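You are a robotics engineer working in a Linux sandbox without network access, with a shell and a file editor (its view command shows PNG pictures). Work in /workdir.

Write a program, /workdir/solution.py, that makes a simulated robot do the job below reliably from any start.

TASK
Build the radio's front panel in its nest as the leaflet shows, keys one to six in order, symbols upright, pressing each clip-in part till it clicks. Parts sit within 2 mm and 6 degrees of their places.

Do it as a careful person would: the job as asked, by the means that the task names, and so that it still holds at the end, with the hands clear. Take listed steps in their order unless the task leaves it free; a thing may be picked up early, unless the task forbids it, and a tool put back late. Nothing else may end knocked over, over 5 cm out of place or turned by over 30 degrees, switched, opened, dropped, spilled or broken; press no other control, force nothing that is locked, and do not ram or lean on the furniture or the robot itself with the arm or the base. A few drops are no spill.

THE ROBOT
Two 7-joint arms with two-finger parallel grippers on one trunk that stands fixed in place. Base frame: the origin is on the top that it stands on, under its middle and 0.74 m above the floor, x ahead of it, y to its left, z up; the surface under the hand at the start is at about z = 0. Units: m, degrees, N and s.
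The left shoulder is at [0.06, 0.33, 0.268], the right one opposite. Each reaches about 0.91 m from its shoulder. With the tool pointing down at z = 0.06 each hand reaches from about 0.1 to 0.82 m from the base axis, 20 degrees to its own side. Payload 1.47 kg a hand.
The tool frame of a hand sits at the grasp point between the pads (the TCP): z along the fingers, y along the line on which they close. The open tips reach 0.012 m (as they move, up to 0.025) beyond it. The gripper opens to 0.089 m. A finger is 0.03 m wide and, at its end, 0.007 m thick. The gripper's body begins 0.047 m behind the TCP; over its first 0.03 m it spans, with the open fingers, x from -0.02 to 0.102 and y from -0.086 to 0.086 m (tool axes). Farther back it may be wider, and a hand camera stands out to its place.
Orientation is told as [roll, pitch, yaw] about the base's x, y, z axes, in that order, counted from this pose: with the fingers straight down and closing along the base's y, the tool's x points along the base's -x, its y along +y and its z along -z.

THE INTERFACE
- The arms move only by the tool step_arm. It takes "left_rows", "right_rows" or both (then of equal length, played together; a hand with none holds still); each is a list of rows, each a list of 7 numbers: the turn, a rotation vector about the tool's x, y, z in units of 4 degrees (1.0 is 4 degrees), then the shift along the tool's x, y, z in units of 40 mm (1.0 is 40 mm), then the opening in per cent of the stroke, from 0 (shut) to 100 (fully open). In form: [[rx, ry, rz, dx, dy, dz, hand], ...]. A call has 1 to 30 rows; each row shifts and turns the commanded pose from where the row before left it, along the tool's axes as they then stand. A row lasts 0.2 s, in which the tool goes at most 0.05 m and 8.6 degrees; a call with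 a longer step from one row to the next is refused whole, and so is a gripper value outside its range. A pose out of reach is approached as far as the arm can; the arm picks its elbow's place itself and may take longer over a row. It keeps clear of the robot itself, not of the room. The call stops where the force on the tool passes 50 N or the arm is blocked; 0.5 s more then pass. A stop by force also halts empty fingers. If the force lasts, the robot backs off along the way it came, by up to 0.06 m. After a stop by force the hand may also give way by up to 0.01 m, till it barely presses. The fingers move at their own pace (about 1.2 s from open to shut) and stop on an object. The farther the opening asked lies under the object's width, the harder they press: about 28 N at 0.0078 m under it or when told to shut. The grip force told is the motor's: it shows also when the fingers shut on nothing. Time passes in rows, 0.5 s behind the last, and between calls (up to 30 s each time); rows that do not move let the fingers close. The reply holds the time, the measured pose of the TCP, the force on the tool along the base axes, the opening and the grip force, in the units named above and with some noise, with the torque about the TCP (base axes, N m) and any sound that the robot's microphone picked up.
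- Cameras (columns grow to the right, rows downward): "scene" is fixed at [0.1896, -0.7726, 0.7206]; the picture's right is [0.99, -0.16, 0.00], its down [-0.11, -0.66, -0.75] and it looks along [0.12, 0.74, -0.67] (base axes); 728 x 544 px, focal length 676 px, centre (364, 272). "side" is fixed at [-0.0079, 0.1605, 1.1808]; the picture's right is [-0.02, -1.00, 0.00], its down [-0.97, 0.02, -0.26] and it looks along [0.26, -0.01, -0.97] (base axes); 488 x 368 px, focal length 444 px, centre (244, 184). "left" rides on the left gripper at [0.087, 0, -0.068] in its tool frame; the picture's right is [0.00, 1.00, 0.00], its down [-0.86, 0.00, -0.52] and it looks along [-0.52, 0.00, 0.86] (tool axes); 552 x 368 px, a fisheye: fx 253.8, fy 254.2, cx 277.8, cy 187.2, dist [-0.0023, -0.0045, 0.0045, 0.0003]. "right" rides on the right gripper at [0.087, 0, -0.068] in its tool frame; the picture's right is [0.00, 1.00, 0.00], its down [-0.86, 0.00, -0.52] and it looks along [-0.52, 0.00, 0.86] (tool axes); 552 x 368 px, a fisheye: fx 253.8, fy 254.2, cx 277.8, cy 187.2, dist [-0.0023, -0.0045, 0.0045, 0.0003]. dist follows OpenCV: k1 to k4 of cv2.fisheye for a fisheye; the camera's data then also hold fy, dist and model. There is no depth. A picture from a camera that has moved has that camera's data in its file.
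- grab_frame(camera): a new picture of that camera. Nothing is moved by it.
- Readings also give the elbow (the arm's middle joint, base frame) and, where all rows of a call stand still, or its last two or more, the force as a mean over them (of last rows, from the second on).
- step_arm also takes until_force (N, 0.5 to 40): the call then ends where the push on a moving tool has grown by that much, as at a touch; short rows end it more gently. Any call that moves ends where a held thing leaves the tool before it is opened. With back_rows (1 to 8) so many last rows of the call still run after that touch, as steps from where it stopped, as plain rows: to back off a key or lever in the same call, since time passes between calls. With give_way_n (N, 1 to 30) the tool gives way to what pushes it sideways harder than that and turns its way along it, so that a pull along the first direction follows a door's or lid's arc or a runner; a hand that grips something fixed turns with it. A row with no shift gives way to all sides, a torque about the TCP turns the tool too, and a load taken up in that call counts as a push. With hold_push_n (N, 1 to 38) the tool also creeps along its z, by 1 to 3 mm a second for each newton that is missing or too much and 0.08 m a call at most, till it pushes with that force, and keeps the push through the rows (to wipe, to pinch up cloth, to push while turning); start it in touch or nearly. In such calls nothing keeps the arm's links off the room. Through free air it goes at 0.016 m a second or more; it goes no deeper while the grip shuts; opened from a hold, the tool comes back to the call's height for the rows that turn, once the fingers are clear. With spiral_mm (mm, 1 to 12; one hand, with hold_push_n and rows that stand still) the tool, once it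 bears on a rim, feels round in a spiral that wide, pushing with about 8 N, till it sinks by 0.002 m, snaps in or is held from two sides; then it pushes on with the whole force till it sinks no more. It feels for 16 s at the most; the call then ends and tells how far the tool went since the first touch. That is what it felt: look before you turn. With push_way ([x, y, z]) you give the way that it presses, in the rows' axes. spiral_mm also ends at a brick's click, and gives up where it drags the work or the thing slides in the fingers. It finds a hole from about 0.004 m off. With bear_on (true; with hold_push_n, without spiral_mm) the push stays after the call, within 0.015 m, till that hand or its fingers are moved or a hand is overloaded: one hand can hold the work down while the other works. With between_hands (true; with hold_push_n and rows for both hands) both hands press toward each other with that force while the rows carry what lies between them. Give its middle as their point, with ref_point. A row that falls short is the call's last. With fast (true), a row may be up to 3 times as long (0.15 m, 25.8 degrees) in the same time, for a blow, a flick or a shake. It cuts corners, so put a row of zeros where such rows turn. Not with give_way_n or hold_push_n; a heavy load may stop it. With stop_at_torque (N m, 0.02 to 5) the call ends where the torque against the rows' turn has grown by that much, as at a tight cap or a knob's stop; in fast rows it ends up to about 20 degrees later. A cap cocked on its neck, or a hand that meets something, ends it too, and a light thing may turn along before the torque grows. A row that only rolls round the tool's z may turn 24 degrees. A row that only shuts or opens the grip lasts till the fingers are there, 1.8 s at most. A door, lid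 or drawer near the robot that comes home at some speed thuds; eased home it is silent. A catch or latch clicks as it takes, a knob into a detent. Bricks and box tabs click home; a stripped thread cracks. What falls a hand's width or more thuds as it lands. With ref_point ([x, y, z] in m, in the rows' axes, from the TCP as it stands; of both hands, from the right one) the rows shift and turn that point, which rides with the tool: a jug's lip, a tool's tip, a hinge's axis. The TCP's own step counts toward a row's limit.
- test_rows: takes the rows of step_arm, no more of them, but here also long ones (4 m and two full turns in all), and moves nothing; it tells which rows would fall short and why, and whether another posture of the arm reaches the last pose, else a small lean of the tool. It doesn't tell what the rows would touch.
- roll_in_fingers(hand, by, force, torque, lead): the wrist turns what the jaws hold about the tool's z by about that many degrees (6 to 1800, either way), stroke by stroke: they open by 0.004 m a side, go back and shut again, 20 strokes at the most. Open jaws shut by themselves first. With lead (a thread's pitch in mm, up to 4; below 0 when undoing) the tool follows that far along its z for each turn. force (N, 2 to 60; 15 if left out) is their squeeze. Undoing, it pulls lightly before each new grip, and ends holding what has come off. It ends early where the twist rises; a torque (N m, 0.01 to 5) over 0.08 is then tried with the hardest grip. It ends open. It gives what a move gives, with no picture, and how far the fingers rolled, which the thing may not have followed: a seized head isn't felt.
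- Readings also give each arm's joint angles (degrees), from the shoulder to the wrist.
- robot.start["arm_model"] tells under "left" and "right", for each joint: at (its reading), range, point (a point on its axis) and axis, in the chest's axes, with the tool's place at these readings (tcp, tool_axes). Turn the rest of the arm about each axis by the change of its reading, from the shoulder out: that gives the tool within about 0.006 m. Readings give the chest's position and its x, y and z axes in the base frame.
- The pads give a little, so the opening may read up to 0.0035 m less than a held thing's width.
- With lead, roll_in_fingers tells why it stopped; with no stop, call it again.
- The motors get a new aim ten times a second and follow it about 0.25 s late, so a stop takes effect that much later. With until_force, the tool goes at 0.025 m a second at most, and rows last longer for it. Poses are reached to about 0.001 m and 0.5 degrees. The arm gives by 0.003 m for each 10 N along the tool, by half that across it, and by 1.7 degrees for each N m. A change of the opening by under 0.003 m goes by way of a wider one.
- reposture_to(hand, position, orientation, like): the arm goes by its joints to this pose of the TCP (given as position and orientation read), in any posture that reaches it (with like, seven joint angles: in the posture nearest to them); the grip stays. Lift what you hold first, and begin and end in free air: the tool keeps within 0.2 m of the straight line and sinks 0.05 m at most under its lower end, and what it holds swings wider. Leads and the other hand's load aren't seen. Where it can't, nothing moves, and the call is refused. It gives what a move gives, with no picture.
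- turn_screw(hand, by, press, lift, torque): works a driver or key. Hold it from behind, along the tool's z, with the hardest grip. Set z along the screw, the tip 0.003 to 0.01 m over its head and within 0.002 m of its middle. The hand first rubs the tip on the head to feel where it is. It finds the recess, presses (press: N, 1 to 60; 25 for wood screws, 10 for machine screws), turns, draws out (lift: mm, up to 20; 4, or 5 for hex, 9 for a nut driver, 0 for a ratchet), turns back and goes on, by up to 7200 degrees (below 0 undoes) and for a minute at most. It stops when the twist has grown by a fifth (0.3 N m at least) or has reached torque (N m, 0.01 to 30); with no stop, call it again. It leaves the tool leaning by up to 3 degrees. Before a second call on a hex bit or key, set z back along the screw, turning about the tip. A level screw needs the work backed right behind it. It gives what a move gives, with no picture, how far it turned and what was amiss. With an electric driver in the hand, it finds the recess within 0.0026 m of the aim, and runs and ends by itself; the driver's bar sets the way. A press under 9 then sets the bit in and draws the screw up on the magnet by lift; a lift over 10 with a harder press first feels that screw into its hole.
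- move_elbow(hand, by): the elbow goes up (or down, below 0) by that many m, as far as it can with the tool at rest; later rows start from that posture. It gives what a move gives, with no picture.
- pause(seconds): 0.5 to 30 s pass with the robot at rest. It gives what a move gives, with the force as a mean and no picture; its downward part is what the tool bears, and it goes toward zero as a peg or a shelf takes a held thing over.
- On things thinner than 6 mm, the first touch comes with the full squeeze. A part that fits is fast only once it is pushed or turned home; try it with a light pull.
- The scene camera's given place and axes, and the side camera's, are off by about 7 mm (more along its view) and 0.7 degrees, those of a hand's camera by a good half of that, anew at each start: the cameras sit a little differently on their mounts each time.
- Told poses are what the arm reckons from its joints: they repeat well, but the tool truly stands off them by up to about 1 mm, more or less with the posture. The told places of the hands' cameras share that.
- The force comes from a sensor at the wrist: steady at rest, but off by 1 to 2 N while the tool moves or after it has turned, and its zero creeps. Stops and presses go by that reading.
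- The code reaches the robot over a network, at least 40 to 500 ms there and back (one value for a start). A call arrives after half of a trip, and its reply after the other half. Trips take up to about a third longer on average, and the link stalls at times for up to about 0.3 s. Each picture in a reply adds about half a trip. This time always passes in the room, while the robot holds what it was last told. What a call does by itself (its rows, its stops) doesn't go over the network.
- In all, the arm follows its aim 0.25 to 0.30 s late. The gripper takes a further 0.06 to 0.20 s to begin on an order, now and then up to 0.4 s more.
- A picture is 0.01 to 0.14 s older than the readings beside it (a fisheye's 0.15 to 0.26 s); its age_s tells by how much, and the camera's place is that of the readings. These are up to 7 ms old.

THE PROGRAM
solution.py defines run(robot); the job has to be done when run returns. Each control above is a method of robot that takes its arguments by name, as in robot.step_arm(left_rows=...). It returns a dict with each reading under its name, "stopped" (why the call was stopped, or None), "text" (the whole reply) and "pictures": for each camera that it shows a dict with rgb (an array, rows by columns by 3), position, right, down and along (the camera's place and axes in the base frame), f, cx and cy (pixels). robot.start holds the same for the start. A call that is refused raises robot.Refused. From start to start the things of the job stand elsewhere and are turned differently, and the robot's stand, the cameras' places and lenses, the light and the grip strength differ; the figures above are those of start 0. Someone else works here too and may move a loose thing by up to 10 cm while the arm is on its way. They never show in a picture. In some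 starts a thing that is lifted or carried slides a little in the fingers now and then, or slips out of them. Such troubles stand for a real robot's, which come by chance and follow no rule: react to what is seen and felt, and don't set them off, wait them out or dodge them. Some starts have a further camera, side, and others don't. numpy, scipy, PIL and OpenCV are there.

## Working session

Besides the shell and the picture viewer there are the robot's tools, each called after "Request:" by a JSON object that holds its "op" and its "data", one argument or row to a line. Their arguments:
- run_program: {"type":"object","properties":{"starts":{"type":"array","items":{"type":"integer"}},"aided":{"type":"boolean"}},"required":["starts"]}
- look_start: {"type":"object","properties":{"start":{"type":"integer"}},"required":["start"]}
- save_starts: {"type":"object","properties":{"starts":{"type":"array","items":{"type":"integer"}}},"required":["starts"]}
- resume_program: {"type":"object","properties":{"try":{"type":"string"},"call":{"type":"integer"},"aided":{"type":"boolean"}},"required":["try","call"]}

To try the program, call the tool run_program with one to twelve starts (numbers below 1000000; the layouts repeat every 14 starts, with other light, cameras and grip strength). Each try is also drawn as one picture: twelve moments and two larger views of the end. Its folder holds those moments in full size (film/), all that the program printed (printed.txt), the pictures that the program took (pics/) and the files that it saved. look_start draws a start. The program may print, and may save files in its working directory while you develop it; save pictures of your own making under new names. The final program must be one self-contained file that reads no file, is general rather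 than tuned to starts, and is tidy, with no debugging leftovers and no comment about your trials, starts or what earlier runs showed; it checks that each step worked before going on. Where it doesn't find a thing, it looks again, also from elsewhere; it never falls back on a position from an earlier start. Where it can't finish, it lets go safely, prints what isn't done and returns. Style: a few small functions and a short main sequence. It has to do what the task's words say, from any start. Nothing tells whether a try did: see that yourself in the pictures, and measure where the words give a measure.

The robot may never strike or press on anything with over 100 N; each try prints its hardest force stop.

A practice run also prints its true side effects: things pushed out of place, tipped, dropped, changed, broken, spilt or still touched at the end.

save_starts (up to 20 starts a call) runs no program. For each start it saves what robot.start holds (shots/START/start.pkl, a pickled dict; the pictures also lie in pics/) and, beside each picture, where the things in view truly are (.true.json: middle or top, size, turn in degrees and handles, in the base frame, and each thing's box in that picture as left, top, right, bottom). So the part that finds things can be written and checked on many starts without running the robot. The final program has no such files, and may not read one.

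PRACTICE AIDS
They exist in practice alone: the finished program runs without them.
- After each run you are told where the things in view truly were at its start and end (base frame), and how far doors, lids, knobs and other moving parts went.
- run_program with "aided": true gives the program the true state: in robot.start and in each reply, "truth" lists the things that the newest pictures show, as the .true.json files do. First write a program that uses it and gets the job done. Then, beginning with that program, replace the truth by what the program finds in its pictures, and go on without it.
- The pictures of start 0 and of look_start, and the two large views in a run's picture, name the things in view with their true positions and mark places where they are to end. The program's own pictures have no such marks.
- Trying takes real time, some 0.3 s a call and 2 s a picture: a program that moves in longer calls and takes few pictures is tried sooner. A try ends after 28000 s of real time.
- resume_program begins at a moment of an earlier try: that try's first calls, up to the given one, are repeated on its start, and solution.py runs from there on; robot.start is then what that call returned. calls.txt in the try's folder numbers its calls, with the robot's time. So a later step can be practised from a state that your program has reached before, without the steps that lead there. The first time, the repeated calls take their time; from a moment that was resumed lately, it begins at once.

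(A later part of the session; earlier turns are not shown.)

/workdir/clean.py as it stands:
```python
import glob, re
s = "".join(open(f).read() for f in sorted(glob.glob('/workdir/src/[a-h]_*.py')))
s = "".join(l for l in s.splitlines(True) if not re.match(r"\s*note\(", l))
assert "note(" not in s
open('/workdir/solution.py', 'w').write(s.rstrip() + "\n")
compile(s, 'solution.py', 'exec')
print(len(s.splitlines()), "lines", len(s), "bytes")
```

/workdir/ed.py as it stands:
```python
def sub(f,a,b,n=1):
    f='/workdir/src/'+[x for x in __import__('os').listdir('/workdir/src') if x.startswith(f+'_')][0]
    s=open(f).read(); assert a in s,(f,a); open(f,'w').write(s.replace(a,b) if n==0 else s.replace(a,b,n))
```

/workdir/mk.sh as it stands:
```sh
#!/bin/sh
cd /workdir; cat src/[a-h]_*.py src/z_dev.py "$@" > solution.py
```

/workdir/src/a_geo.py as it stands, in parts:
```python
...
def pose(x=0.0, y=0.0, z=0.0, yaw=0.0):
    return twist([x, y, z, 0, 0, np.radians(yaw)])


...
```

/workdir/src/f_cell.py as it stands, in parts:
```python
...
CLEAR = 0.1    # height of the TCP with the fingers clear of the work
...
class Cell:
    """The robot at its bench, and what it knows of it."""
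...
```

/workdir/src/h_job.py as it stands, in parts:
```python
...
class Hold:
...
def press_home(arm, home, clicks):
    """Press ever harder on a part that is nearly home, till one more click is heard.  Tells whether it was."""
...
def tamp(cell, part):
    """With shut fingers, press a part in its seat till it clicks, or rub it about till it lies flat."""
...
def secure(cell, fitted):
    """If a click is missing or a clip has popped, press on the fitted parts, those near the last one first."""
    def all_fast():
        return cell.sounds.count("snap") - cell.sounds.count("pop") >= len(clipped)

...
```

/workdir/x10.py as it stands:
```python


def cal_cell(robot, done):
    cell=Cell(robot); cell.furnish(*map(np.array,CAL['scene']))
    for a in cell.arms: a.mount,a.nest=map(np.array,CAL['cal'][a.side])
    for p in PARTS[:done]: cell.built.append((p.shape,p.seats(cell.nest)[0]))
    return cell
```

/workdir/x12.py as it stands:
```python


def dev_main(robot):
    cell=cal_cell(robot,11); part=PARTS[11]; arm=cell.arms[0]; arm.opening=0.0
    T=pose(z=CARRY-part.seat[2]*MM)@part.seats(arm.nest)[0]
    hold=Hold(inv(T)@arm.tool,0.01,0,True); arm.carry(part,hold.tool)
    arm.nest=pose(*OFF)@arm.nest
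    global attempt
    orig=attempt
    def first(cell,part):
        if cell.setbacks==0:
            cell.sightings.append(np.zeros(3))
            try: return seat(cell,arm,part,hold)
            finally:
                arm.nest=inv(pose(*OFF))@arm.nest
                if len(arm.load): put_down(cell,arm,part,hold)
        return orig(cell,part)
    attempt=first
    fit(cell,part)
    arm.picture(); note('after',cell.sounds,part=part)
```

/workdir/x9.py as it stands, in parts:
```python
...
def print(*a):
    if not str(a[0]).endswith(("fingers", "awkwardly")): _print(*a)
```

```bash
cd /workdir && python3 - <<'E'
from ed import sub
sub('h','''def press_home(arm, home, clicks):''','''def press_home(arm, home, clicks, forces=(15, 21, 28)):''')
sub('h','''    for force in (15, 21, 28):
        if arm.cell.sounds.count("snap") == clicks and''','''    for force in forces:
        if arm.cell.clicks == clicks and''')
sub('h','''    return arm.cell.sounds.count("snap") > clicks''','''    return arm.cell.clicks > clicks''')
sub('h','''    clicks = cell.sounds.count("snap")
    home =''','''    clicks = cell.clicks
    home =''')
sub('h','''    if part.clips and cell.sounds.count("snap") == clicks:''','''    if part.clips and cell.clicks == clicks:''')
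sub('h','''def tamp(cell, part):''','''def tamp(cell, part, forces=(15, 21)):''')
sub('h','''    above = pose(z=CLEAR - top[2, 3]) @ homes
''','''    above, clicks = pose(z=CLEAR - top[2, 3]) @ homes, cell.clicks
''')
sub('h','''        press_home(arm, top, cell.sounds.count("snap"))''','''        press_home(arm, top, clicks, forces)''')
sub('h','''        return cell.sounds.count("snap") - cell.sounds.count("pop") >= len(clipped)''','''        return cell.clicks - cell.sounds.count("pop") >= len(clipped)''')
sub('h','''    for part in clipped:
        if not all_fast():
            tamp(cell, part)
    if not all_fast():
        print(f"{fitted[-1].name}: a click is missing, though every part has been pressed home")
    cell.sounds = "snap" * len(clipped)
''','''    for forces, part in itertools.product([(15, 21), (28,), (15,)], clipped):
        if not all_fast():
            tamp(cell, part, forces)
    fast, cell.sounds = all_fast(), "snap" * len(clipped)
    return fast
''')
sub('h','''    """If a click is missing or a clip has popped, press on the fitted parts, those near the last one first."""''','''    """If a click is missing or a clip has popped, press on the fitted parts, the nearest first.  Tells whether all are fast."""''')
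sub('h','''    cell, fitted = Cell(robot), []''','''    cell, fitted, fast = Cell(robot), [], True''')
sub('h','''            secure(cell, [*fitted, part])''','''            fast &= secure(cell, [*fitted, part])''')
sub('h','''        print("The front panel is built.")''','''        print("The front panel is built." if fast else "All parts are in place, but not every clip was heard to take.")''')
sub('f','''    @property
    def retries(self):''','''    @property
    def clicks(self):
        return self.sounds.count("snap")

    @property
    def retries(self):''')
E
sed -i 's/^    fit(cell,part)$/    cell.sounds="snap"*10; fit(cell,part); note("secure",secure(cell,PARTS[:12]))/' x12.py
echo "OFF=(0,0,0)" > /tmp/only.py; ./mk.sh cal_last.py x10.py x12.py /tmp/only.py
```

```text
(no output)
```

Request:
{"op": "resume_program", "data": {
  "try": "043_start301",
  "call": 323,
  "aided": true
}}

```text
start 301: the program ran to its end; ended at 690 s after 20 calls; force stops 0; side effects: none; picture: runs/046_start301/film.png
truly, at the start (base frame, m): white light guide middle [0.387, -0.118, 0.008], turned -98.0 degrees; silver knob ring middle [0.21, 0.479, 0.004], turned -124.0 degrees; silver knob ring middle [0.301, 0.542, 0.004], turned -37.0 degrees; display middle [0.521, -0.084, 0.007], turned -4.0 degrees; number one key middle [0.181, -0.048, 0.01], turned -151.0 degrees; number two key middle [0.351, -0.015, 0.01], turned -73.0 degrees; number three key middle [0.432, -0.009, 0.01], turned -48.0 degrees; number four key middle [0.166, 0.046, 0.01], turned -96.0 degrees; number five key middle [0.152, -0.108, 0.01], turned -81.0 degrees; number six key middle [0.441, 0.031, 0.01], turned -58.0 degrees; red power key middle [0.231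, -0.23, 0.01], turned -131.0 degrees; blue eject key middle [0.207, -0.148, 0.01], turned -23.0 degrees; black bezel middle [0.473, 0.49, 0.009], turned 5.0 degrees; silver slot trim middle [0.062, 0.483, 0.006], turned -80.0 degrees; black fascia knob middle [0.117, -0.019, 0.01], turned 96.0 degrees; black fascia knob middle [0.321, -0.288, 0.01], turned 62.0 degrees
truly, at the end (base frame, m): silver knob ring middle [0.21, 0.479, 0.004], turned -124.0 degrees; silver knob ring middle [0.301, 0.542, 0.004], turned -37.0 degrees; display middle [0.303, 0.17, 0.031], turned -90.0 degrees; number one key middle [0.241, 0.225, 0.03], turned -90.0 degrees; number two key middle [0.241, 0.203, 0.03], turned -90.0 degrees; number three key middle [0.241, 0.181, 0.03], turned -90.0 degrees; number four key middle [0.241, 0.159, 0.03], turned -90.0 degrees; number five key middle [0.241, 0.137, 0.03], turned -90.0 degrees; number six key middle [0.241, 0.115, 0.03], turned -90.0 degrees; red power key middle [0.307, 0.262, 0.03], turned -90.0 degrees; blue eject key middle [0.307, 0.078, 0.03], turned -90.0 degrees; black bezel middle [0.287, 0.17, 0.037], turned -90.0 degrees; silver slot trim middle [0.34, 0.17, 0.04], turned -90.0 degrees; black fascia knob middle [0.117, -0.019, 0.01], turned 96.0 degrees; black fascia knob middle [0.321, -0.288, 0.01], turned 62.0 degrees; leaflet middle [0.602, 0.174, 0.133], turned -89.0 degrees
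dev: robot time 690.0 real 78 cpu 1 MB 192
```

```bash
cd /workdir && grep -v -E '^      \.|variant|examine' runs/046_start301/notes.txt | cut -c1-200 | head -40; echo "OFF=(0,-0.012,0)" > /tmp/only.py; ./mk.sh cal_last.py x10.py x12.py /tmp/only.py
```

```text
0s #0 == slot trim 
656s #4  down [ 0.5 -0.5  3.6]  TRUE [341. 167.  44.] -90.0 0
658s #5  more <-2.0 0.5 -2.7 | -0.1 0.0 -0.1> 15 snapsnapsnap
661s #6  more <-1.6 -0.4 -1.8 | 0.1 0.1 -0.2> 21 snapsnapsnap
664s #7  more <0.0 -0.2 1.3 | 0.1 -0.1 -0.1> 28 snapsnapsnap
670s #8  spiral [-1.   2.1 -2.6]  TRUE [340. 170.  41.] -90.0 0
671s #9  more <3.2 -0.9 1.2 | -0.4 0.0 -0.3> 15 snapsnapsnap
674s #10  more <3.3 -0.9 1.1 | -0.2 0.1 -0.3> 21 snapsnapsnap
676s #11  more <3.2 -0.9 1.2 | -0.2 0.1 -0.3> 28 snapsnapsnap
687s #17  feel slot trim 0.000  TRUE [340. 170.  40.] -90.0 0
689s #18  done   TRUE [340. 170.  40.] -90.0 0
689s #18 secure True
690s #20 after snapsnapsnapsnapsnapsnapsnapsnapsnapsnapsnap  TRUE [340. 170.  40.] -90.0 0
```

Request:
{"op": "resume_program", "data": {
  "try": "043_start301",
  "call": 323,
  "aided": true
}}

```text
start 301: the program ran to its end; ended at 781 s after 65 calls; force stops 0; side effects: none; picture: runs/047_start301/film.png
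truly, at the start (base frame, m): white light guide middle [0.387, -0.118, 0.008], turned -98.0 degrees; silver knob ring middle [0.21, 0.479, 0.004], turned -124.0 degrees; silver knob ring middle [0.301, 0.542, 0.004], turned -37.0 degrees; display middle [0.521, -0.084, 0.007], turned -4.0 degrees; number one key middle [0.181, -0.048, 0.01], turned -151.0 degrees; number two key middle [0.351, -0.015, 0.01], turned -73.0 degrees; number three key middle [0.432, -0.009, 0.01], turned -48.0 degrees; number four key middle [0.166, 0.046, 0.01], turned -96.0 degrees; number five key middle [0.152, -0.108, 0.01], turned -81.0 degrees; number six key middle [0.441, 0.031, 0.01], turned -58.0 degrees; red power key middle [0.231, -0.23, 0.01], turned -131.0 degrees; blue eject key middle [0.207, -0.148, 0.01], turned -23.0 degrees; black bezel middle [0.473, 0.49, 0.009], turned 5.0 degrees; silver slot trim middle [0.062, 0.483, 0.006], turned -80.0 degrees; black fascia knob middle [0.117, -0.019, 0.01], turned 96.0 degrees; black fascia knob middle [0.321, -0.288, 0.01], turned 62.0 degrees
truly, at the end (base frame, m): silver knob ring middle [0.21, 0.479, 0.004], turned -124.0 degrees; silver knob ring middle [0.301, 0.542, 0.004], turned -37.0 degrees; display middle [0.303, 0.17, 0.031], turned -90.0 degrees; number one key middle [0.241, 0.225, 0.03], turned -90.0 degrees; number two key middle [0.241, 0.203, 0.03], turned -90.0 degrees; number three key middle [0.241, 0.181, 0.03], turned -90.0 degrees; number four key middle [0.241, 0.159, 0.03], turned -90.0 degrees; number five key middle [0.241, 0.137, 0.03], turned -90.0 degrees; number six key middle [0.241, 0.115, 0.03], turned -90.0 degrees; red power key middle [0.307, 0.262, 0.03], turned -90.0 degrees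; blue eject key middle [0.307, 0.078, 0.03], turned -90.0 degrees; black bezel middle [0.287, 0.17, 0.037], turned -90.0 degrees; silver slot trim middle [0.34, 0.17, 0.04], turned -90.0 degrees; black fascia knob middle [0.117, -0.019, 0.01], turned 96.0 degrees; black fascia knob middle [0.321, -0.288, 0.01], turned 62.0 degrees; leaflet middle [0.602, 0.174, 0.133], turned -89.0 degrees
slot trim: it has not clicked
dev: robot time 781.1 real 227 cpu 16 MB 284
```

```bash
cd /workdir && cp sol_v3.txt solution.py; grep -v -E '^      \.|variant|examine' runs/047_start301/notes.txt | cut -c1-200 | head -70
```

```text
0s #0 == slot trim 
656s #4  down [ 0.1 -0.6  3.6]  TRUE [341. 155.  43.] -90.0 1
658s #5  more <-2.0 0.1 -2.5 | 0.0 0.0 -0.1> 15 snapsnapsnap
661s #6  more <-1.8 0.0 -1.3 | 0.2 0.0 -0.0> 21 snapsnapsnap
664s #7  more <-0.3 -0.1 1.2 | 0.3 -0.2 -0.1> 28 snapsnapsnap
677s #8  spiral [-1.   3.5 -1.1]  TRUE [340. 160.  42.] -90.0 2
679s #9  more <3.7 -0.9 -0.9 | -1.1 0.5 0.3> 15 snapsnapsnap
682s #10  more <3.9 -0.9 -0.9 | -1.1 0.4 0.3> 21 snapsnapsnap
684s #11  more <3.9 -0.7 -0.9 | -1.0 0.3 0.2> 28 snapsnapsnap
696s #17  feel slot trim 0.002  TRUE [340. 160.  42.] -90.0 2
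698s #18  more <0.5 0.4 1.9 | -180.0 -0.1 89.8> 15 snapsnapsnap
701s #19  more <0.4 0.4 1.9 | -180.0 -0.1 89.8> 21 snapsnapsnap
702s #20 TROUBLE it has not clicked  TRUE [340. 160.  42.] -90.0 2
702s #20 == slot trim 
724s #33  nest search <331.5 160.3 44.3 | 95.1 -2.0 -89.9> 0.494  TRUE [340. 160.  42.] -90.0 2
750s #47  study <339.5 159.9 43.2 | -5.8 -1.8 -89.9> 0.524 0.882 0 0  TRUE [340. 160.  42.] -90.0 2
761s #52  hover <339.5 159.9 43.2 | -5.8 -1.8 -89.9> 1 right <-0.0 -0.0 31.3 | -0.0 0.0 0.0> 0.000 True  TRUE [340. 160.  42.] -90.0 2
774s #60  down [-0.99  0.14  1.32]  TRUE [340. 170.  41.] -90.0 6
777s #61  more <-0.2 -0.7 -0.8 | 0.4 -0.0 0.4> 15 snapsnapsnap
780s #63  done   TRUE [340. 170.  40.] -90.0 0
780s #63 secure True
781s #65 after snapsnapsnapsnapsnapsnapsnapsnapsnapsnapsnap  TRUE [340. 170.  40.] -90.0 0
```

```bash
cd /workdir && python3 clean.py && diff sol_v3.txt solution.py; cp solution.py sol_v4.txt; rm -rf src_bak_v4; cp -r src src_bak_v4; md5sum solution.py; grep -n -E 'note\(|_DEV|truth|open\(' solution.py; python3 -c "import solution"
```

```text
1559 lines 79765 bytes
836,837c836,837
<         """Play rows in which the tool finds its own height, and go on from where it ends."""
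<         self.step(rows, **options)
---
>         """Play rows in which the tool presses straight down and finds its own height, and go on from where it ends."""
>         self.step(rows, push_way=(-self.aim[2, :3]).tolist(), **options)
946a947,950
>     def clicks(self):
>         return self.sounds.count("snap")
> 
>     @property
1344c1348
<         arm.rub([np.zeros(6)] * 6 + [(0, 0, 0, *shift / 0.6)] * 15, hold_push_n=5, push_way=(-arm.tool[2, :3]).tolist())
---
>         arm.rub([np.zeros(6)] * 6 + [(0, 0, 0, *shift / 0.6)] * 15, hold_push_n=5)
1413c1417
< def press_home(arm, home, clicks):
---
> def press_home(arm, home, clicks, forces=(15, 21, 28)):
1415,1416c1419,1420
<     for force in (15, 21, 28):
<         if arm.cell.sounds.count("snap") == clicks and arm.tool[2, 3] < home[2, 3] + 0.0045:
---
>     for force in forces:
>         if arm.cell.clicks == clicks and arm.tool[2, 3] < home[2, 3] + 0.0045:
1418c1422
<     return arm.cell.sounds.count("snap") > clicks
---
>     return arm.cell.clicks > clicks
1421c1425
< def lower(arm, part, home):
---
> def lower(arm, part, home, clicks):
1423c1427
<     entry, clicks = pose(z=part.entry * MM) @ home, arm.cell.sounds.count("snap")
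---
>     entry = pose(z=part.entry * MM) @ home
1439c1443,1444
<     home = lower(arm, part, homes[index])
---
>     clicks = cell.clicks
>     home = lower(arm, part, homes[index], clicks)
1446a1452,1454
>     if part.clips and cell.clicks == clicks:
>         cell.mislaid = True
>         raise Trouble("it has not clicked")
1449c1457
< def tamp(cell, part):
---
> def tamp(cell, part, forces=(15, 21)):
1453c1461
<     above = pose(z=CLEAR - top[2, 3]) @ homes
---
>     above, clicks = pose(z=CLEAR - top[2, 3]) @ homes, cell.clicks
1465c1473
<         press_home(arm, top, cell.sounds.count("snap"))
---
>         press_home(arm, top, clicks, forces)
1526c1534
<     """If a click is missing or a clip has popped, press on the fitted parts, those near the last one first."""
---
>     """If a click is missing or a clip has popped, press on the fitted parts, the nearest first.  Tells whether all are fast."""
1528c1536
<         return cell.sounds.count("snap") - cell.sounds.count("pop") >= len(clipped)
---
>         return cell.clicks - cell.sounds.count("pop") >= len(clipped)
1531c1539
<     for part in clipped:
---
>     for forces, part in itertools.product([(15, 21), (28,), (15,)], clipped):
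1533,1536c1541,1543
<             tamp(cell, part)
<     if not all_fast():
<         print(f"{fitted[-1].name}: a click is missing, though every part has been pressed home")
<     cell.sounds = "snap" * len(clipped)
---
>             tamp(cell, part, forces)
>     fast, cell.sounds = all_fast(), "snap" * len(clipped)
>     return fast
1540c1547
<     cell, fitted = Cell(robot), []
---
>     cell, fitted, fast = Cell(robot), [], True
1545c1552
<             secure(cell, [*fitted, part])
---
>             fast &= secure(cell, [*fitted, part])
1547c1554
<         print("The front panel is built.")
---
>         print("The front panel is built." if fast else "All parts are in place, but not every clip was heard to take.")
b56537f93a6e2d5705db31af01a7f0f1  solution.py
```

Request:
{"op": "run_program", "data": {
  "starts": [308,309,310,311,312,313,314]
}}

```text
start 308: the program ran to its end; ended at 739 s after 412 calls; force stops 0; side effects: none; picture: runs/048_start308/film.png
truly, at the start (base frame, m): white light guide middle [0.39, -0.192, 0.012], turned -108.0 degrees; silver knob ring middle [0.168, 0.331, 0.004], turned -47.0 degrees; silver knob ring middle [0.135, 0.424, 0.004], turned -3.0 degrees; display middle [0.408, 0.137, 0.007], turned 68.0 degrees; number one key middle [0.149, -0.005, 0.01], turned -47.0 degrees; number two key middle [0.434, 0.045, 0.01], turned -74.0 degrees; number three key middle [0.205, -0.154, 0.01], turned -109.0 degrees; number four key middle [0.2, 0.01, 0.01], turned -120.0 degrees; number five key middle [0.291, -0.115, 0.01], turned -72.0 degrees; number six key middle [0.244, -0.078, 0.01], turned -91.0 degrees; red power key middle [0.175, -0.052, 0.01], turned -65.0 degrees; blue eject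 key middle [0.174, -0.232, 0.01], turned 47.0 degrees; black bezel middle [0.398, 0.531, 0.009], turned 180.0 degrees; silver slot trim middle [0.361, 0.382, 0.006], turned 56.0 degrees; black fascia knob middle [0.156, 0.078, 0.01], turned 6.0 degrees; black fascia knob middle [0.4, -0.369, 0.01], turned -71.0 degrees
truly, at the end (base frame, m): white light guide middle [0.303, 0.17, 0.022], turned -90.0 degrees; silver knob ring middle [0.255, 0.074, 0.038], turned -24.0 degrees; silver knob ring middle [0.255, 0.266, 0.038], turned -52.0 degrees; display middle [0.303, 0.17, 0.031], turned -90.0 degrees; number one key middle [0.241, 0.225, 0.03], turned -89.0 degrees; number two key middle [0.241, 0.203, 0.03], turned -90.0 degrees; number three key middle [0.241, 0.181, 0.03], turned -90.0 degrees; number four key middle [0.241, 0.159, 0.03], turned -90.0 degrees; number five key middle [0.241, 0.137, 0.03], turned -90.0 degrees; number six key middle [0.241, 0.115, 0.03], turned -90.0 degrees; red power key middle [0.307, 0.262, 0.03], turned -90.0 degrees; blue eject key middle [0.307, 0.078, 0.03], turned -90.0 degrees; black bezel middle [0.287, 0.17, 0.037], turned -90.0 degrees; silver slot trim middle [0.34, 0.17, 0.04], turned 90.0 degrees; black fascia knob middle [0.255, 0.266, 0.048], turned 26.0 degrees; black fascia knob middle [0.255, 0.074, 0.048], turned 38.0 degrees
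key 5: it is not in the fingers
The front panel is built.

start 309: the program ran to its end; ended at 809 s after 452 calls; force stops 0; side effects: none; picture: runs/048_start309/film.png
truly, at the start (base frame, m): white light guide middle [0.616, -0.361, 0.012], turned -58.0 degrees; silver knob ring middle [-0.065, -0.116, 0.004], turned 173.0 degrees; silver knob ring middle [0.085, -0.146, 0.004], turned 110.0 degrees; display middle [0.709, -0.264, 0.007], turned 179.0 degrees; number one key middle [0.389, -0.352, 0.01], turned -96.0 degrees; number two key middle [0.426, -0.12, 0.01], turned -76.0 degrees; number three key middle [0.537, -0.275, 0.01], turned -133.0 degrees; number four key middle [0.353, -0.388, 0.01], turned -72.0 degrees; number five key middle [0.42, -0.291, 0.01], turned 37.0 degrees; number six key middle [0.547, -0.23, 0.01], turned -40.0 degrees; red power key middle [0.347, -0.455, 0.01], turned -30.0 degrees; blue eject key middle [0.511, -0.491, 0.01], turned -45.0 degrees; black bezel middle [0.188, 0.206, 0.009], turned 20.0 degrees; silver slot trim middle [0.171, -0.307, 0.006], turned -54.0 degrees; black fascia knob middle [0.479, -0.537, 0.01], turned 165.0 degrees; black fascia knob middle [0.269, -0.392, 0.01], turned -12.0 degrees
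truly, at the end (base frame, m): white light guide middle [0.306, -0.161, 0.022], turned -45.0 degrees; silver knob ring middle [0.34, -0.262, 0.038], turned 48.0 degrees; silver knob ring middle [0.204, -0.126, 0.038], turned 140.0 degrees; display middle [0.306, -0.16, 0.031], turned -45.0 degrees; number one key middle [0.223, -0.165, 0.03], turned -45.0 degrees; number two key middle [0.239, -0.181, 0.03], turned -45.0 degrees; number three key middle [0.255, -0.197, 0.03], turned -45.0 degrees; number four key middle [0.27, -0.212, 0.03], turned -45.0 degrees; number five key middle [0.286, -0.228, 0.03], turned -45.0 degrees; number six key middle [0.301, -0.243, 0.03], turned -45.0 degrees; red power key middle [0.244, -0.093, 0.03], turned -45.0 degrees; blue eject key middle [0.374, -0.223, 0.03], turned -45.0 degrees; black bezel middle [0.295, -0.172, 0.037], turned -45.0 degrees; silver slot trim middle [0.332, -0.134, 0.04], turned -45.0 degrees; black fascia knob middle [0.204, -0.127, 0.048], turned -81.0 degrees; black fascia knob middle [0.34, -0.262, 0.048], turned 26.0 degrees
slot trim: it lies awkwardly
right ring: it is not in the fingers
The front panel is built.

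start 310: the program ran to its end; ended at 664 s after 363 calls; force stops 0; side effects: none; picture: runs/048_start310/film.png
truly, at the start (base frame, m): white light guide middle [0.4, -0.118, 0.008], turned -89.0 degrees; silver knob ring middle [0.164, 0.352, 0.004], turned -138.0 degrees; silver knob ring middle [0.251, 0.559, 0.004], turned -37.0 degrees; display middle [0.067, -0.109, 0.007], turned 60.0 degrees; number one key middle [0.139, 0.024, 0.01], turned -176.0 degrees; number two key middle [0.331, 0.004, 0.01], turned -98.0 degrees; number three key middle [0.207, -0.082, 0.01], turned -92.0 degrees; number four key middle [0.278, -0.057, 0.01], turned -66.0 degrees; number five key middle [0.348, -0.095, 0.01], turned -93.0 degrees; number six key middle [0.239, -0.105, 0.01], turned -83.0 degrees; red power key middle [0.267, -0.188, 0.01], turned -117.0 degrees; blue eject key middle [0.206, -0.164, 0.01], turned -74.0 degrees; black bezel middle [0.367, 0.465, 0.009], turned -90.0 degrees; silver slot trim middle [0.386, 0.02, 0.006], turned -105.0 degrees; black fascia knob middle [0.512, -0.306, 0.01], turned 180.0 degrees; black fascia knob middle [0.479, -0.122, 0.01], turned 3.0 degrees
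truly, at the end (base frame, m): white light guide middle [0.303, 0.17, 0.022], turned -90.0 degrees; silver knob ring middle [0.255, 0.266, 0.038], turned -101.0 degrees; silver knob ring middle [0.255, 0.074, 0.038], turned -106.0 degrees; display middle [0.303, 0.17, 0.031], turned -90.0 degrees; number one key middle [0.241, 0.225, 0.03], turned -90.0 degrees; number two key middle [0.241, 0.203, 0.03], turned -90.0 degrees; number three key middle [0.241, 0.181, 0.03], turned -90.0 degrees; number four key middle [0.241, 0.159, 0.03], turned -89.0 degrees; number five key middle [0.241, 0.137, 0.03], turned -90.0 degrees; number six key middle [0.241, 0.115, 0.03], turned -90.0 degrees; red power key middle [0.307, 0.262, 0.03], turned -90.0 degrees; blue eject key middle [0.307, 0.078, 0.03], turned -90.0 degrees; black bezel middle [0.287, 0.17, 0.037], turned -90.0 degrees; silver slot trim middle [0.34, 0.17, 0.04], turned 90.0 degrees; black fascia knob middle [0.255, 0.266, 0.048], turned -134.0 degrees; black fascia knob middle [0.255, 0.074, 0.048], turned 77.0 degrees
The front panel is built.

start 311: the program ran to its end; ended at 1043 s after 580 calls; force stops 0; side effects: none; picture: runs/048_start311/film.png
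truly, at the start (base frame, m): white light guide middle [0.371, -0.213, 0.012], turned -91.0 degrees; silver knob ring middle [0.215, 0.478, 0.004], turned 162.0 degrees; silver knob ring middle [0.233, 0.619, 0.004], turned -136.0 degrees; display middle [0.436, 0.058, 0.007], turned -94.0 degrees; number one key middle [0.135, -0.053, 0.01], turned 68.0 degrees; number two key middle [0.329, -0.027, 0.01], turned -99.0 degrees; number three key middle [0.307, -0.153, 0.01], turned 89.0 degrees; number four key middle [0.224, -0.057, 0.01], turned -96.0 degrees; number five key middle [0.144, -0.145, 0.01], turned -84.0 degrees; number six key middle [0.327, -0.095, 0.01], turned -64.0 degrees; red power key middle [0.259, -0.118, 0.01], turned -60.0 degrees; blue eject key middle [0.386, -0.048, 0.01], turned -49.0 degrees; black bezel middle [0.405, 0.502, 0.009], turned -93.0 degrees; silver slot trim middle [0.15, 0.259, 0.006], turned -76.0 degrees; black fascia knob middle [0.374, -0.113, 0.01], turned -27.0 degrees; black fascia knob middle [0.494, -0.121, 0.01], turned 104.0 degrees
truly, at the end (base frame, m): white light guide middle [0.303, 0.17, 0.022], turned -90.0 degrees; silver knob ring middle [0.255, 0.266, 0.038], turned 123.0 degrees; silver knob ring middle [0.255, 0.074, 0.038], turned 98.0 degrees; display middle [0.303, 0.17, 0.031], turned -90.0 degrees; number one key middle [0.241, 0.225, 0.03], turned -90.0 degrees; number two key middle [0.241, 0.203, 0.03], turned -90.0 degrees; number three key middle [0.241, 0.181, 0.03], turned -90.0 degrees; number four key middle [0.241, 0.159, 0.03], turned -89.0 degrees; number five key middle [0.241, 0.137, 0.03], turned -90.0 degrees; number six key middle [0.241, 0.115, 0.03], turned -90.0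 degrees; red power key middle [0.307, 0.262, 0.03], turned -90.0 degrees; blue eject key middle [0.307, 0.078, 0.03], turned -90.0 degrees; black bezel middle [0.287, 0.17, 0.037], turned -90.0 degrees; silver slot trim middle [0.34, 0.17, 0.04], turned -90.0 degrees; black fascia knob middle [0.255, 0.266, 0.048], turned 78.0 degrees; black fascia knob middle [0.255, 0.074, 0.048], turned -25.0 degrees
key 1: it lies awkwardly
right knob: it is not in the fingers
right knob: it lies awkwardly
right knob: it lies awkwardly
right knob: it lies awkwardly
right knob: it lies awkwardly
right knob: it lies awkwardly
The front panel is built.

start 312: the program ran to its end; ended at 916 s after 466 calls; force stops 0; side effects: none; picture: runs/048_start312/film.png
truly, at the start (base frame, m): white light guide middle [0.39, -0.199, 0.012], turned -87.0 degrees; silver knob ring middle [0.137, 0.212, 0.004], turned -174.0 degrees; silver knob ring middle [0.426, 0.321, 0.004], turned -35.0 degrees; display middle [0.098, -0.128, 0.007], turned -136.0 degrees; number one key middle [0.179, -0.006, 0.01], turned -161.0 degrees; number two key middle [0.214, -0.003, 0.01], turned -111.0 degrees; number three key middle [0.354, -0.079, 0.01], turned -111.0 degrees; number four key middle [0.142, -0.014, 0.01], turned -58.0 degrees; number five key middle [0.219, -0.143, 0.01], turned -69.0 degrees; number six key middle [0.288, -0.026, 0.01], turned -75.0 degrees; red power key middle [0.204, -0.216, 0.01], turned -108.0 degrees; blue eject key middle [0.306, -0.227, 0.01], turned -99.0 degrees; black bezel middle [0.548, 0.467, 0.009], turned 13.0 degrees; silver slot trim middle [0.284, 0.441, 0.006], turned -168.0 degrees; black fascia knob middle [0.374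, -0.029, 0.01], turned 151.0 degrees; black fascia knob middle [0.466, -0.271, 0.01], turned -47.0 degrees
truly, at the end (base frame, m): white light guide middle [0.303, 0.17, 0.022], turned -90.0 degrees; silver knob ring middle [0.255, 0.074, 0.038], turned -166.0 degrees; silver knob ring middle [0.255, 0.265, 0.038], turned -86.0 degrees; display middle [0.303, 0.17, 0.031], turned -90.0 degrees; number one key middle [0.241, 0.225, 0.03], turned -90.0 degrees; number two key middle [0.241, 0.203, 0.03], turned -90.0 degrees; number three key middle [0.241, 0.181, 0.03], turned -90.0 degrees; number four key middle [0.241, 0.159, 0.03], turned -90.0 degrees; number five key middle [0.241, 0.137, 0.03], turned -90.0 degrees; number six key middle [0.241, 0.115, 0.03], turned -90.0 degrees; red power key middle [0.307, 0.262, 0.03], turned -90.0 degrees; blue eject key middle [0.307, 0.078, 0.03], turned -90.0 degrees; black bezel middle [0.287, 0.17, 0.037], turned -90.0 degrees; silver slot trim middle [0.34, 0.17, 0.04], turned 90.0 degrees; black fascia knob middle [0.255, 0.074, 0.048], turned 169.0 degrees; black fascia knob middle [0.255, 0.266, 0.048], turned 4.0 degrees
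slot trim: it is not in the fingers
The front panel is built.

start 313: the program ran to its end; ended at 667 s after 361 calls; force stops 0; side effects: none; picture: runs/048_start313/film.png
truly, at the start (base frame, m): white light guide middle [0.394, -0.193, 0.012], turned -91.0 degrees; silver knob ring middle [0.14, 0.263, 0.004], turned -141.0 degrees; silver knob ring middle [0.242, 0.541, 0.004], turned -147.0 degrees; display middle [0.382, -0.075, 0.007], turned 89.0 degrees; number one key middle [0.4, 0.046, 0.01], turned -94.0 degrees; number two key middle [0.219, -0.033, 0.01], turned -84.0 degrees; number three key middle [0.194, -0.12, 0.01], turned -110.0 degrees; number four key middle [0.161, 0.119, 0.01], turned -89.0 degrees; number five key middle [0.235, -0.132, 0.01], turned -95.0 degrees; number six key middle [0.259, -0.019, 0.01], turned -103.0 degrees; red power key middle [0.305, -0.096, 0.01], turned -93.0 degrees; blue eject key middle [0.26, -0.229, 0.01], turned -71.0 degrees; black bezel middle [0.451, 0.414, 0.009], turned 7.0 degrees; silver slot trim middle [0.284, 0.692, 0.006], turned 132.0 degrees; black fascia knob middle [0.244, -0.296, 0.01], turned 149.0 degrees; black fascia knob middle [0.512, -0.277, 0.01], turned 121.0 degrees
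truly, at the end (base frame, m): white light guide middle [0.303, 0.17, 0.022], turned -90.0 degrees; silver knob ring middle [0.255, 0.074, 0.038], turned -114.0 degrees; silver knob ring middle [0.255, 0.266, 0.038], turned 143.0 degrees; display middle [0.303, 0.17, 0.031], turned -90.0 degrees; number one key middle [0.241, 0.225, 0.03], turned -90.0 degrees; number two key middle [0.241, 0.203, 0.03], turned -90.0 degrees; number three key middle [0.241, 0.181, 0.03], turned -90.0 degrees; number four key middle [0.241, 0.159, 0.03], turned -90.0 degrees; number five key middle [0.241, 0.137, 0.03], turned -90.0 degrees; number six key middle [0.241, 0.115, 0.03], turned -90.0 degrees; red power key middle [0.307, 0.262, 0.03], turned -90.0 degrees; blue eject key middle [0.307, 0.078, 0.03], turned -90.0 degrees; black bezel middle [0.287, 0.17, 0.037], turned -90.0 degrees; silver slot trim middle [0.34, 0.17, 0.04], turned 90.0 degrees; black fascia knob middle [0.255, 0.074, 0.048], turned 172.0 degrees; black fascia knob middle [0.255, 0.266, 0.048], turned 120.0 degrees
The front panel is built.

start 314: the program ran to its end; ended at 1050 s after 543 calls; force stops 0; side effects: none; picture: runs/048_start314/film.png
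truly, at the start (base frame, m): white light guide middle [0.609, -0.3, 0.007], turned -21.0 degrees; silver knob ring middle [0.44, -0.047, 0.004], turned -89.0 degrees; silver knob ring middle [0.112, -0.234, 0.004], turned 83.0 degrees; display middle [0.331, -0.471, 0.007], turned 33.0 degrees; number one key middle [0.517, -0.262, 0.01], turned -121.0 degrees; number two key middle [0.425, -0.35, 0.01], turned -33.0 degrees; number three key middle [0.478, -0.272, 0.01], turned -30.0 degrees; number four key middle [0.254, -0.339, 0.01], turned 36.0 degrees; number five key middle [0.387, -0.408, 0.01], turned -76.0 degrees; number six key middle [0.539, -0.213, 0.01], turned -10.0 degrees; red power key middle [0.568, -0.443, 0.01], turned -24.0 degrees; blue eject key middle [0.458, -0.472, 0.01], turned -61.0 degrees; black bezel middle [0.155, 0.124, 0.009], turned -66.0 degrees; silver slot trim middle [-0.056, -0.095, 0.006], turned 96.0 degrees; black fascia knob middle [0.233, -0.286, 0.01], turned 106.0 degrees; black fascia knob middle [0.551, -0.53, 0.01], turned -168.0 degrees
truly, at the end (base frame, m): white light guide middle [0.306, -0.16, 0.022], turned -45.0 degrees; silver knob ring middle [0.205, -0.127, 0.038], turned -117.0 degrees; silver knob ring middle [0.34, -0.263, 0.038], turned -3.0 degrees; display middle [0.306, -0.16, 0.031], turned -45.0 degrees; number one key middle [0.223, -0.165, 0.03], turned -45.0 degrees; number two key middle [0.239, -0.181, 0.03], turned -45.0 degrees; number three key middle [0.255, -0.197, 0.03], turned -45.0 degrees; number four key middle [0.27, -0.212, 0.03], turned -45.0 degrees; number five key middle [0.286, -0.228, 0.03], turned -45.0 degrees; number six key middle [0.301, -0.243, 0.03],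 turned -46.0 degrees; red power key middle [0.244, -0.093, 0.03], turned -45.0 degrees; blue eject key middle [0.374, -0.223, 0.03], turned -46.0 degrees; black bezel middle [0.295, -0.172, 0.037], turned -45.0 degrees; silver slot trim middle [0.332, -0.134, 0.04], turned 135.0 degrees; black fascia knob middle [0.204, -0.127, 0.048], turned 159.0 degrees; black fascia knob middle [0.34, -0.262, 0.048], turned -136.0 degrees
eject key: it is not in the fingers
eject key: it lies awkwardly
eject key: it lies awkwardly
right knob: it is not in the fingers
The front panel is built.
```

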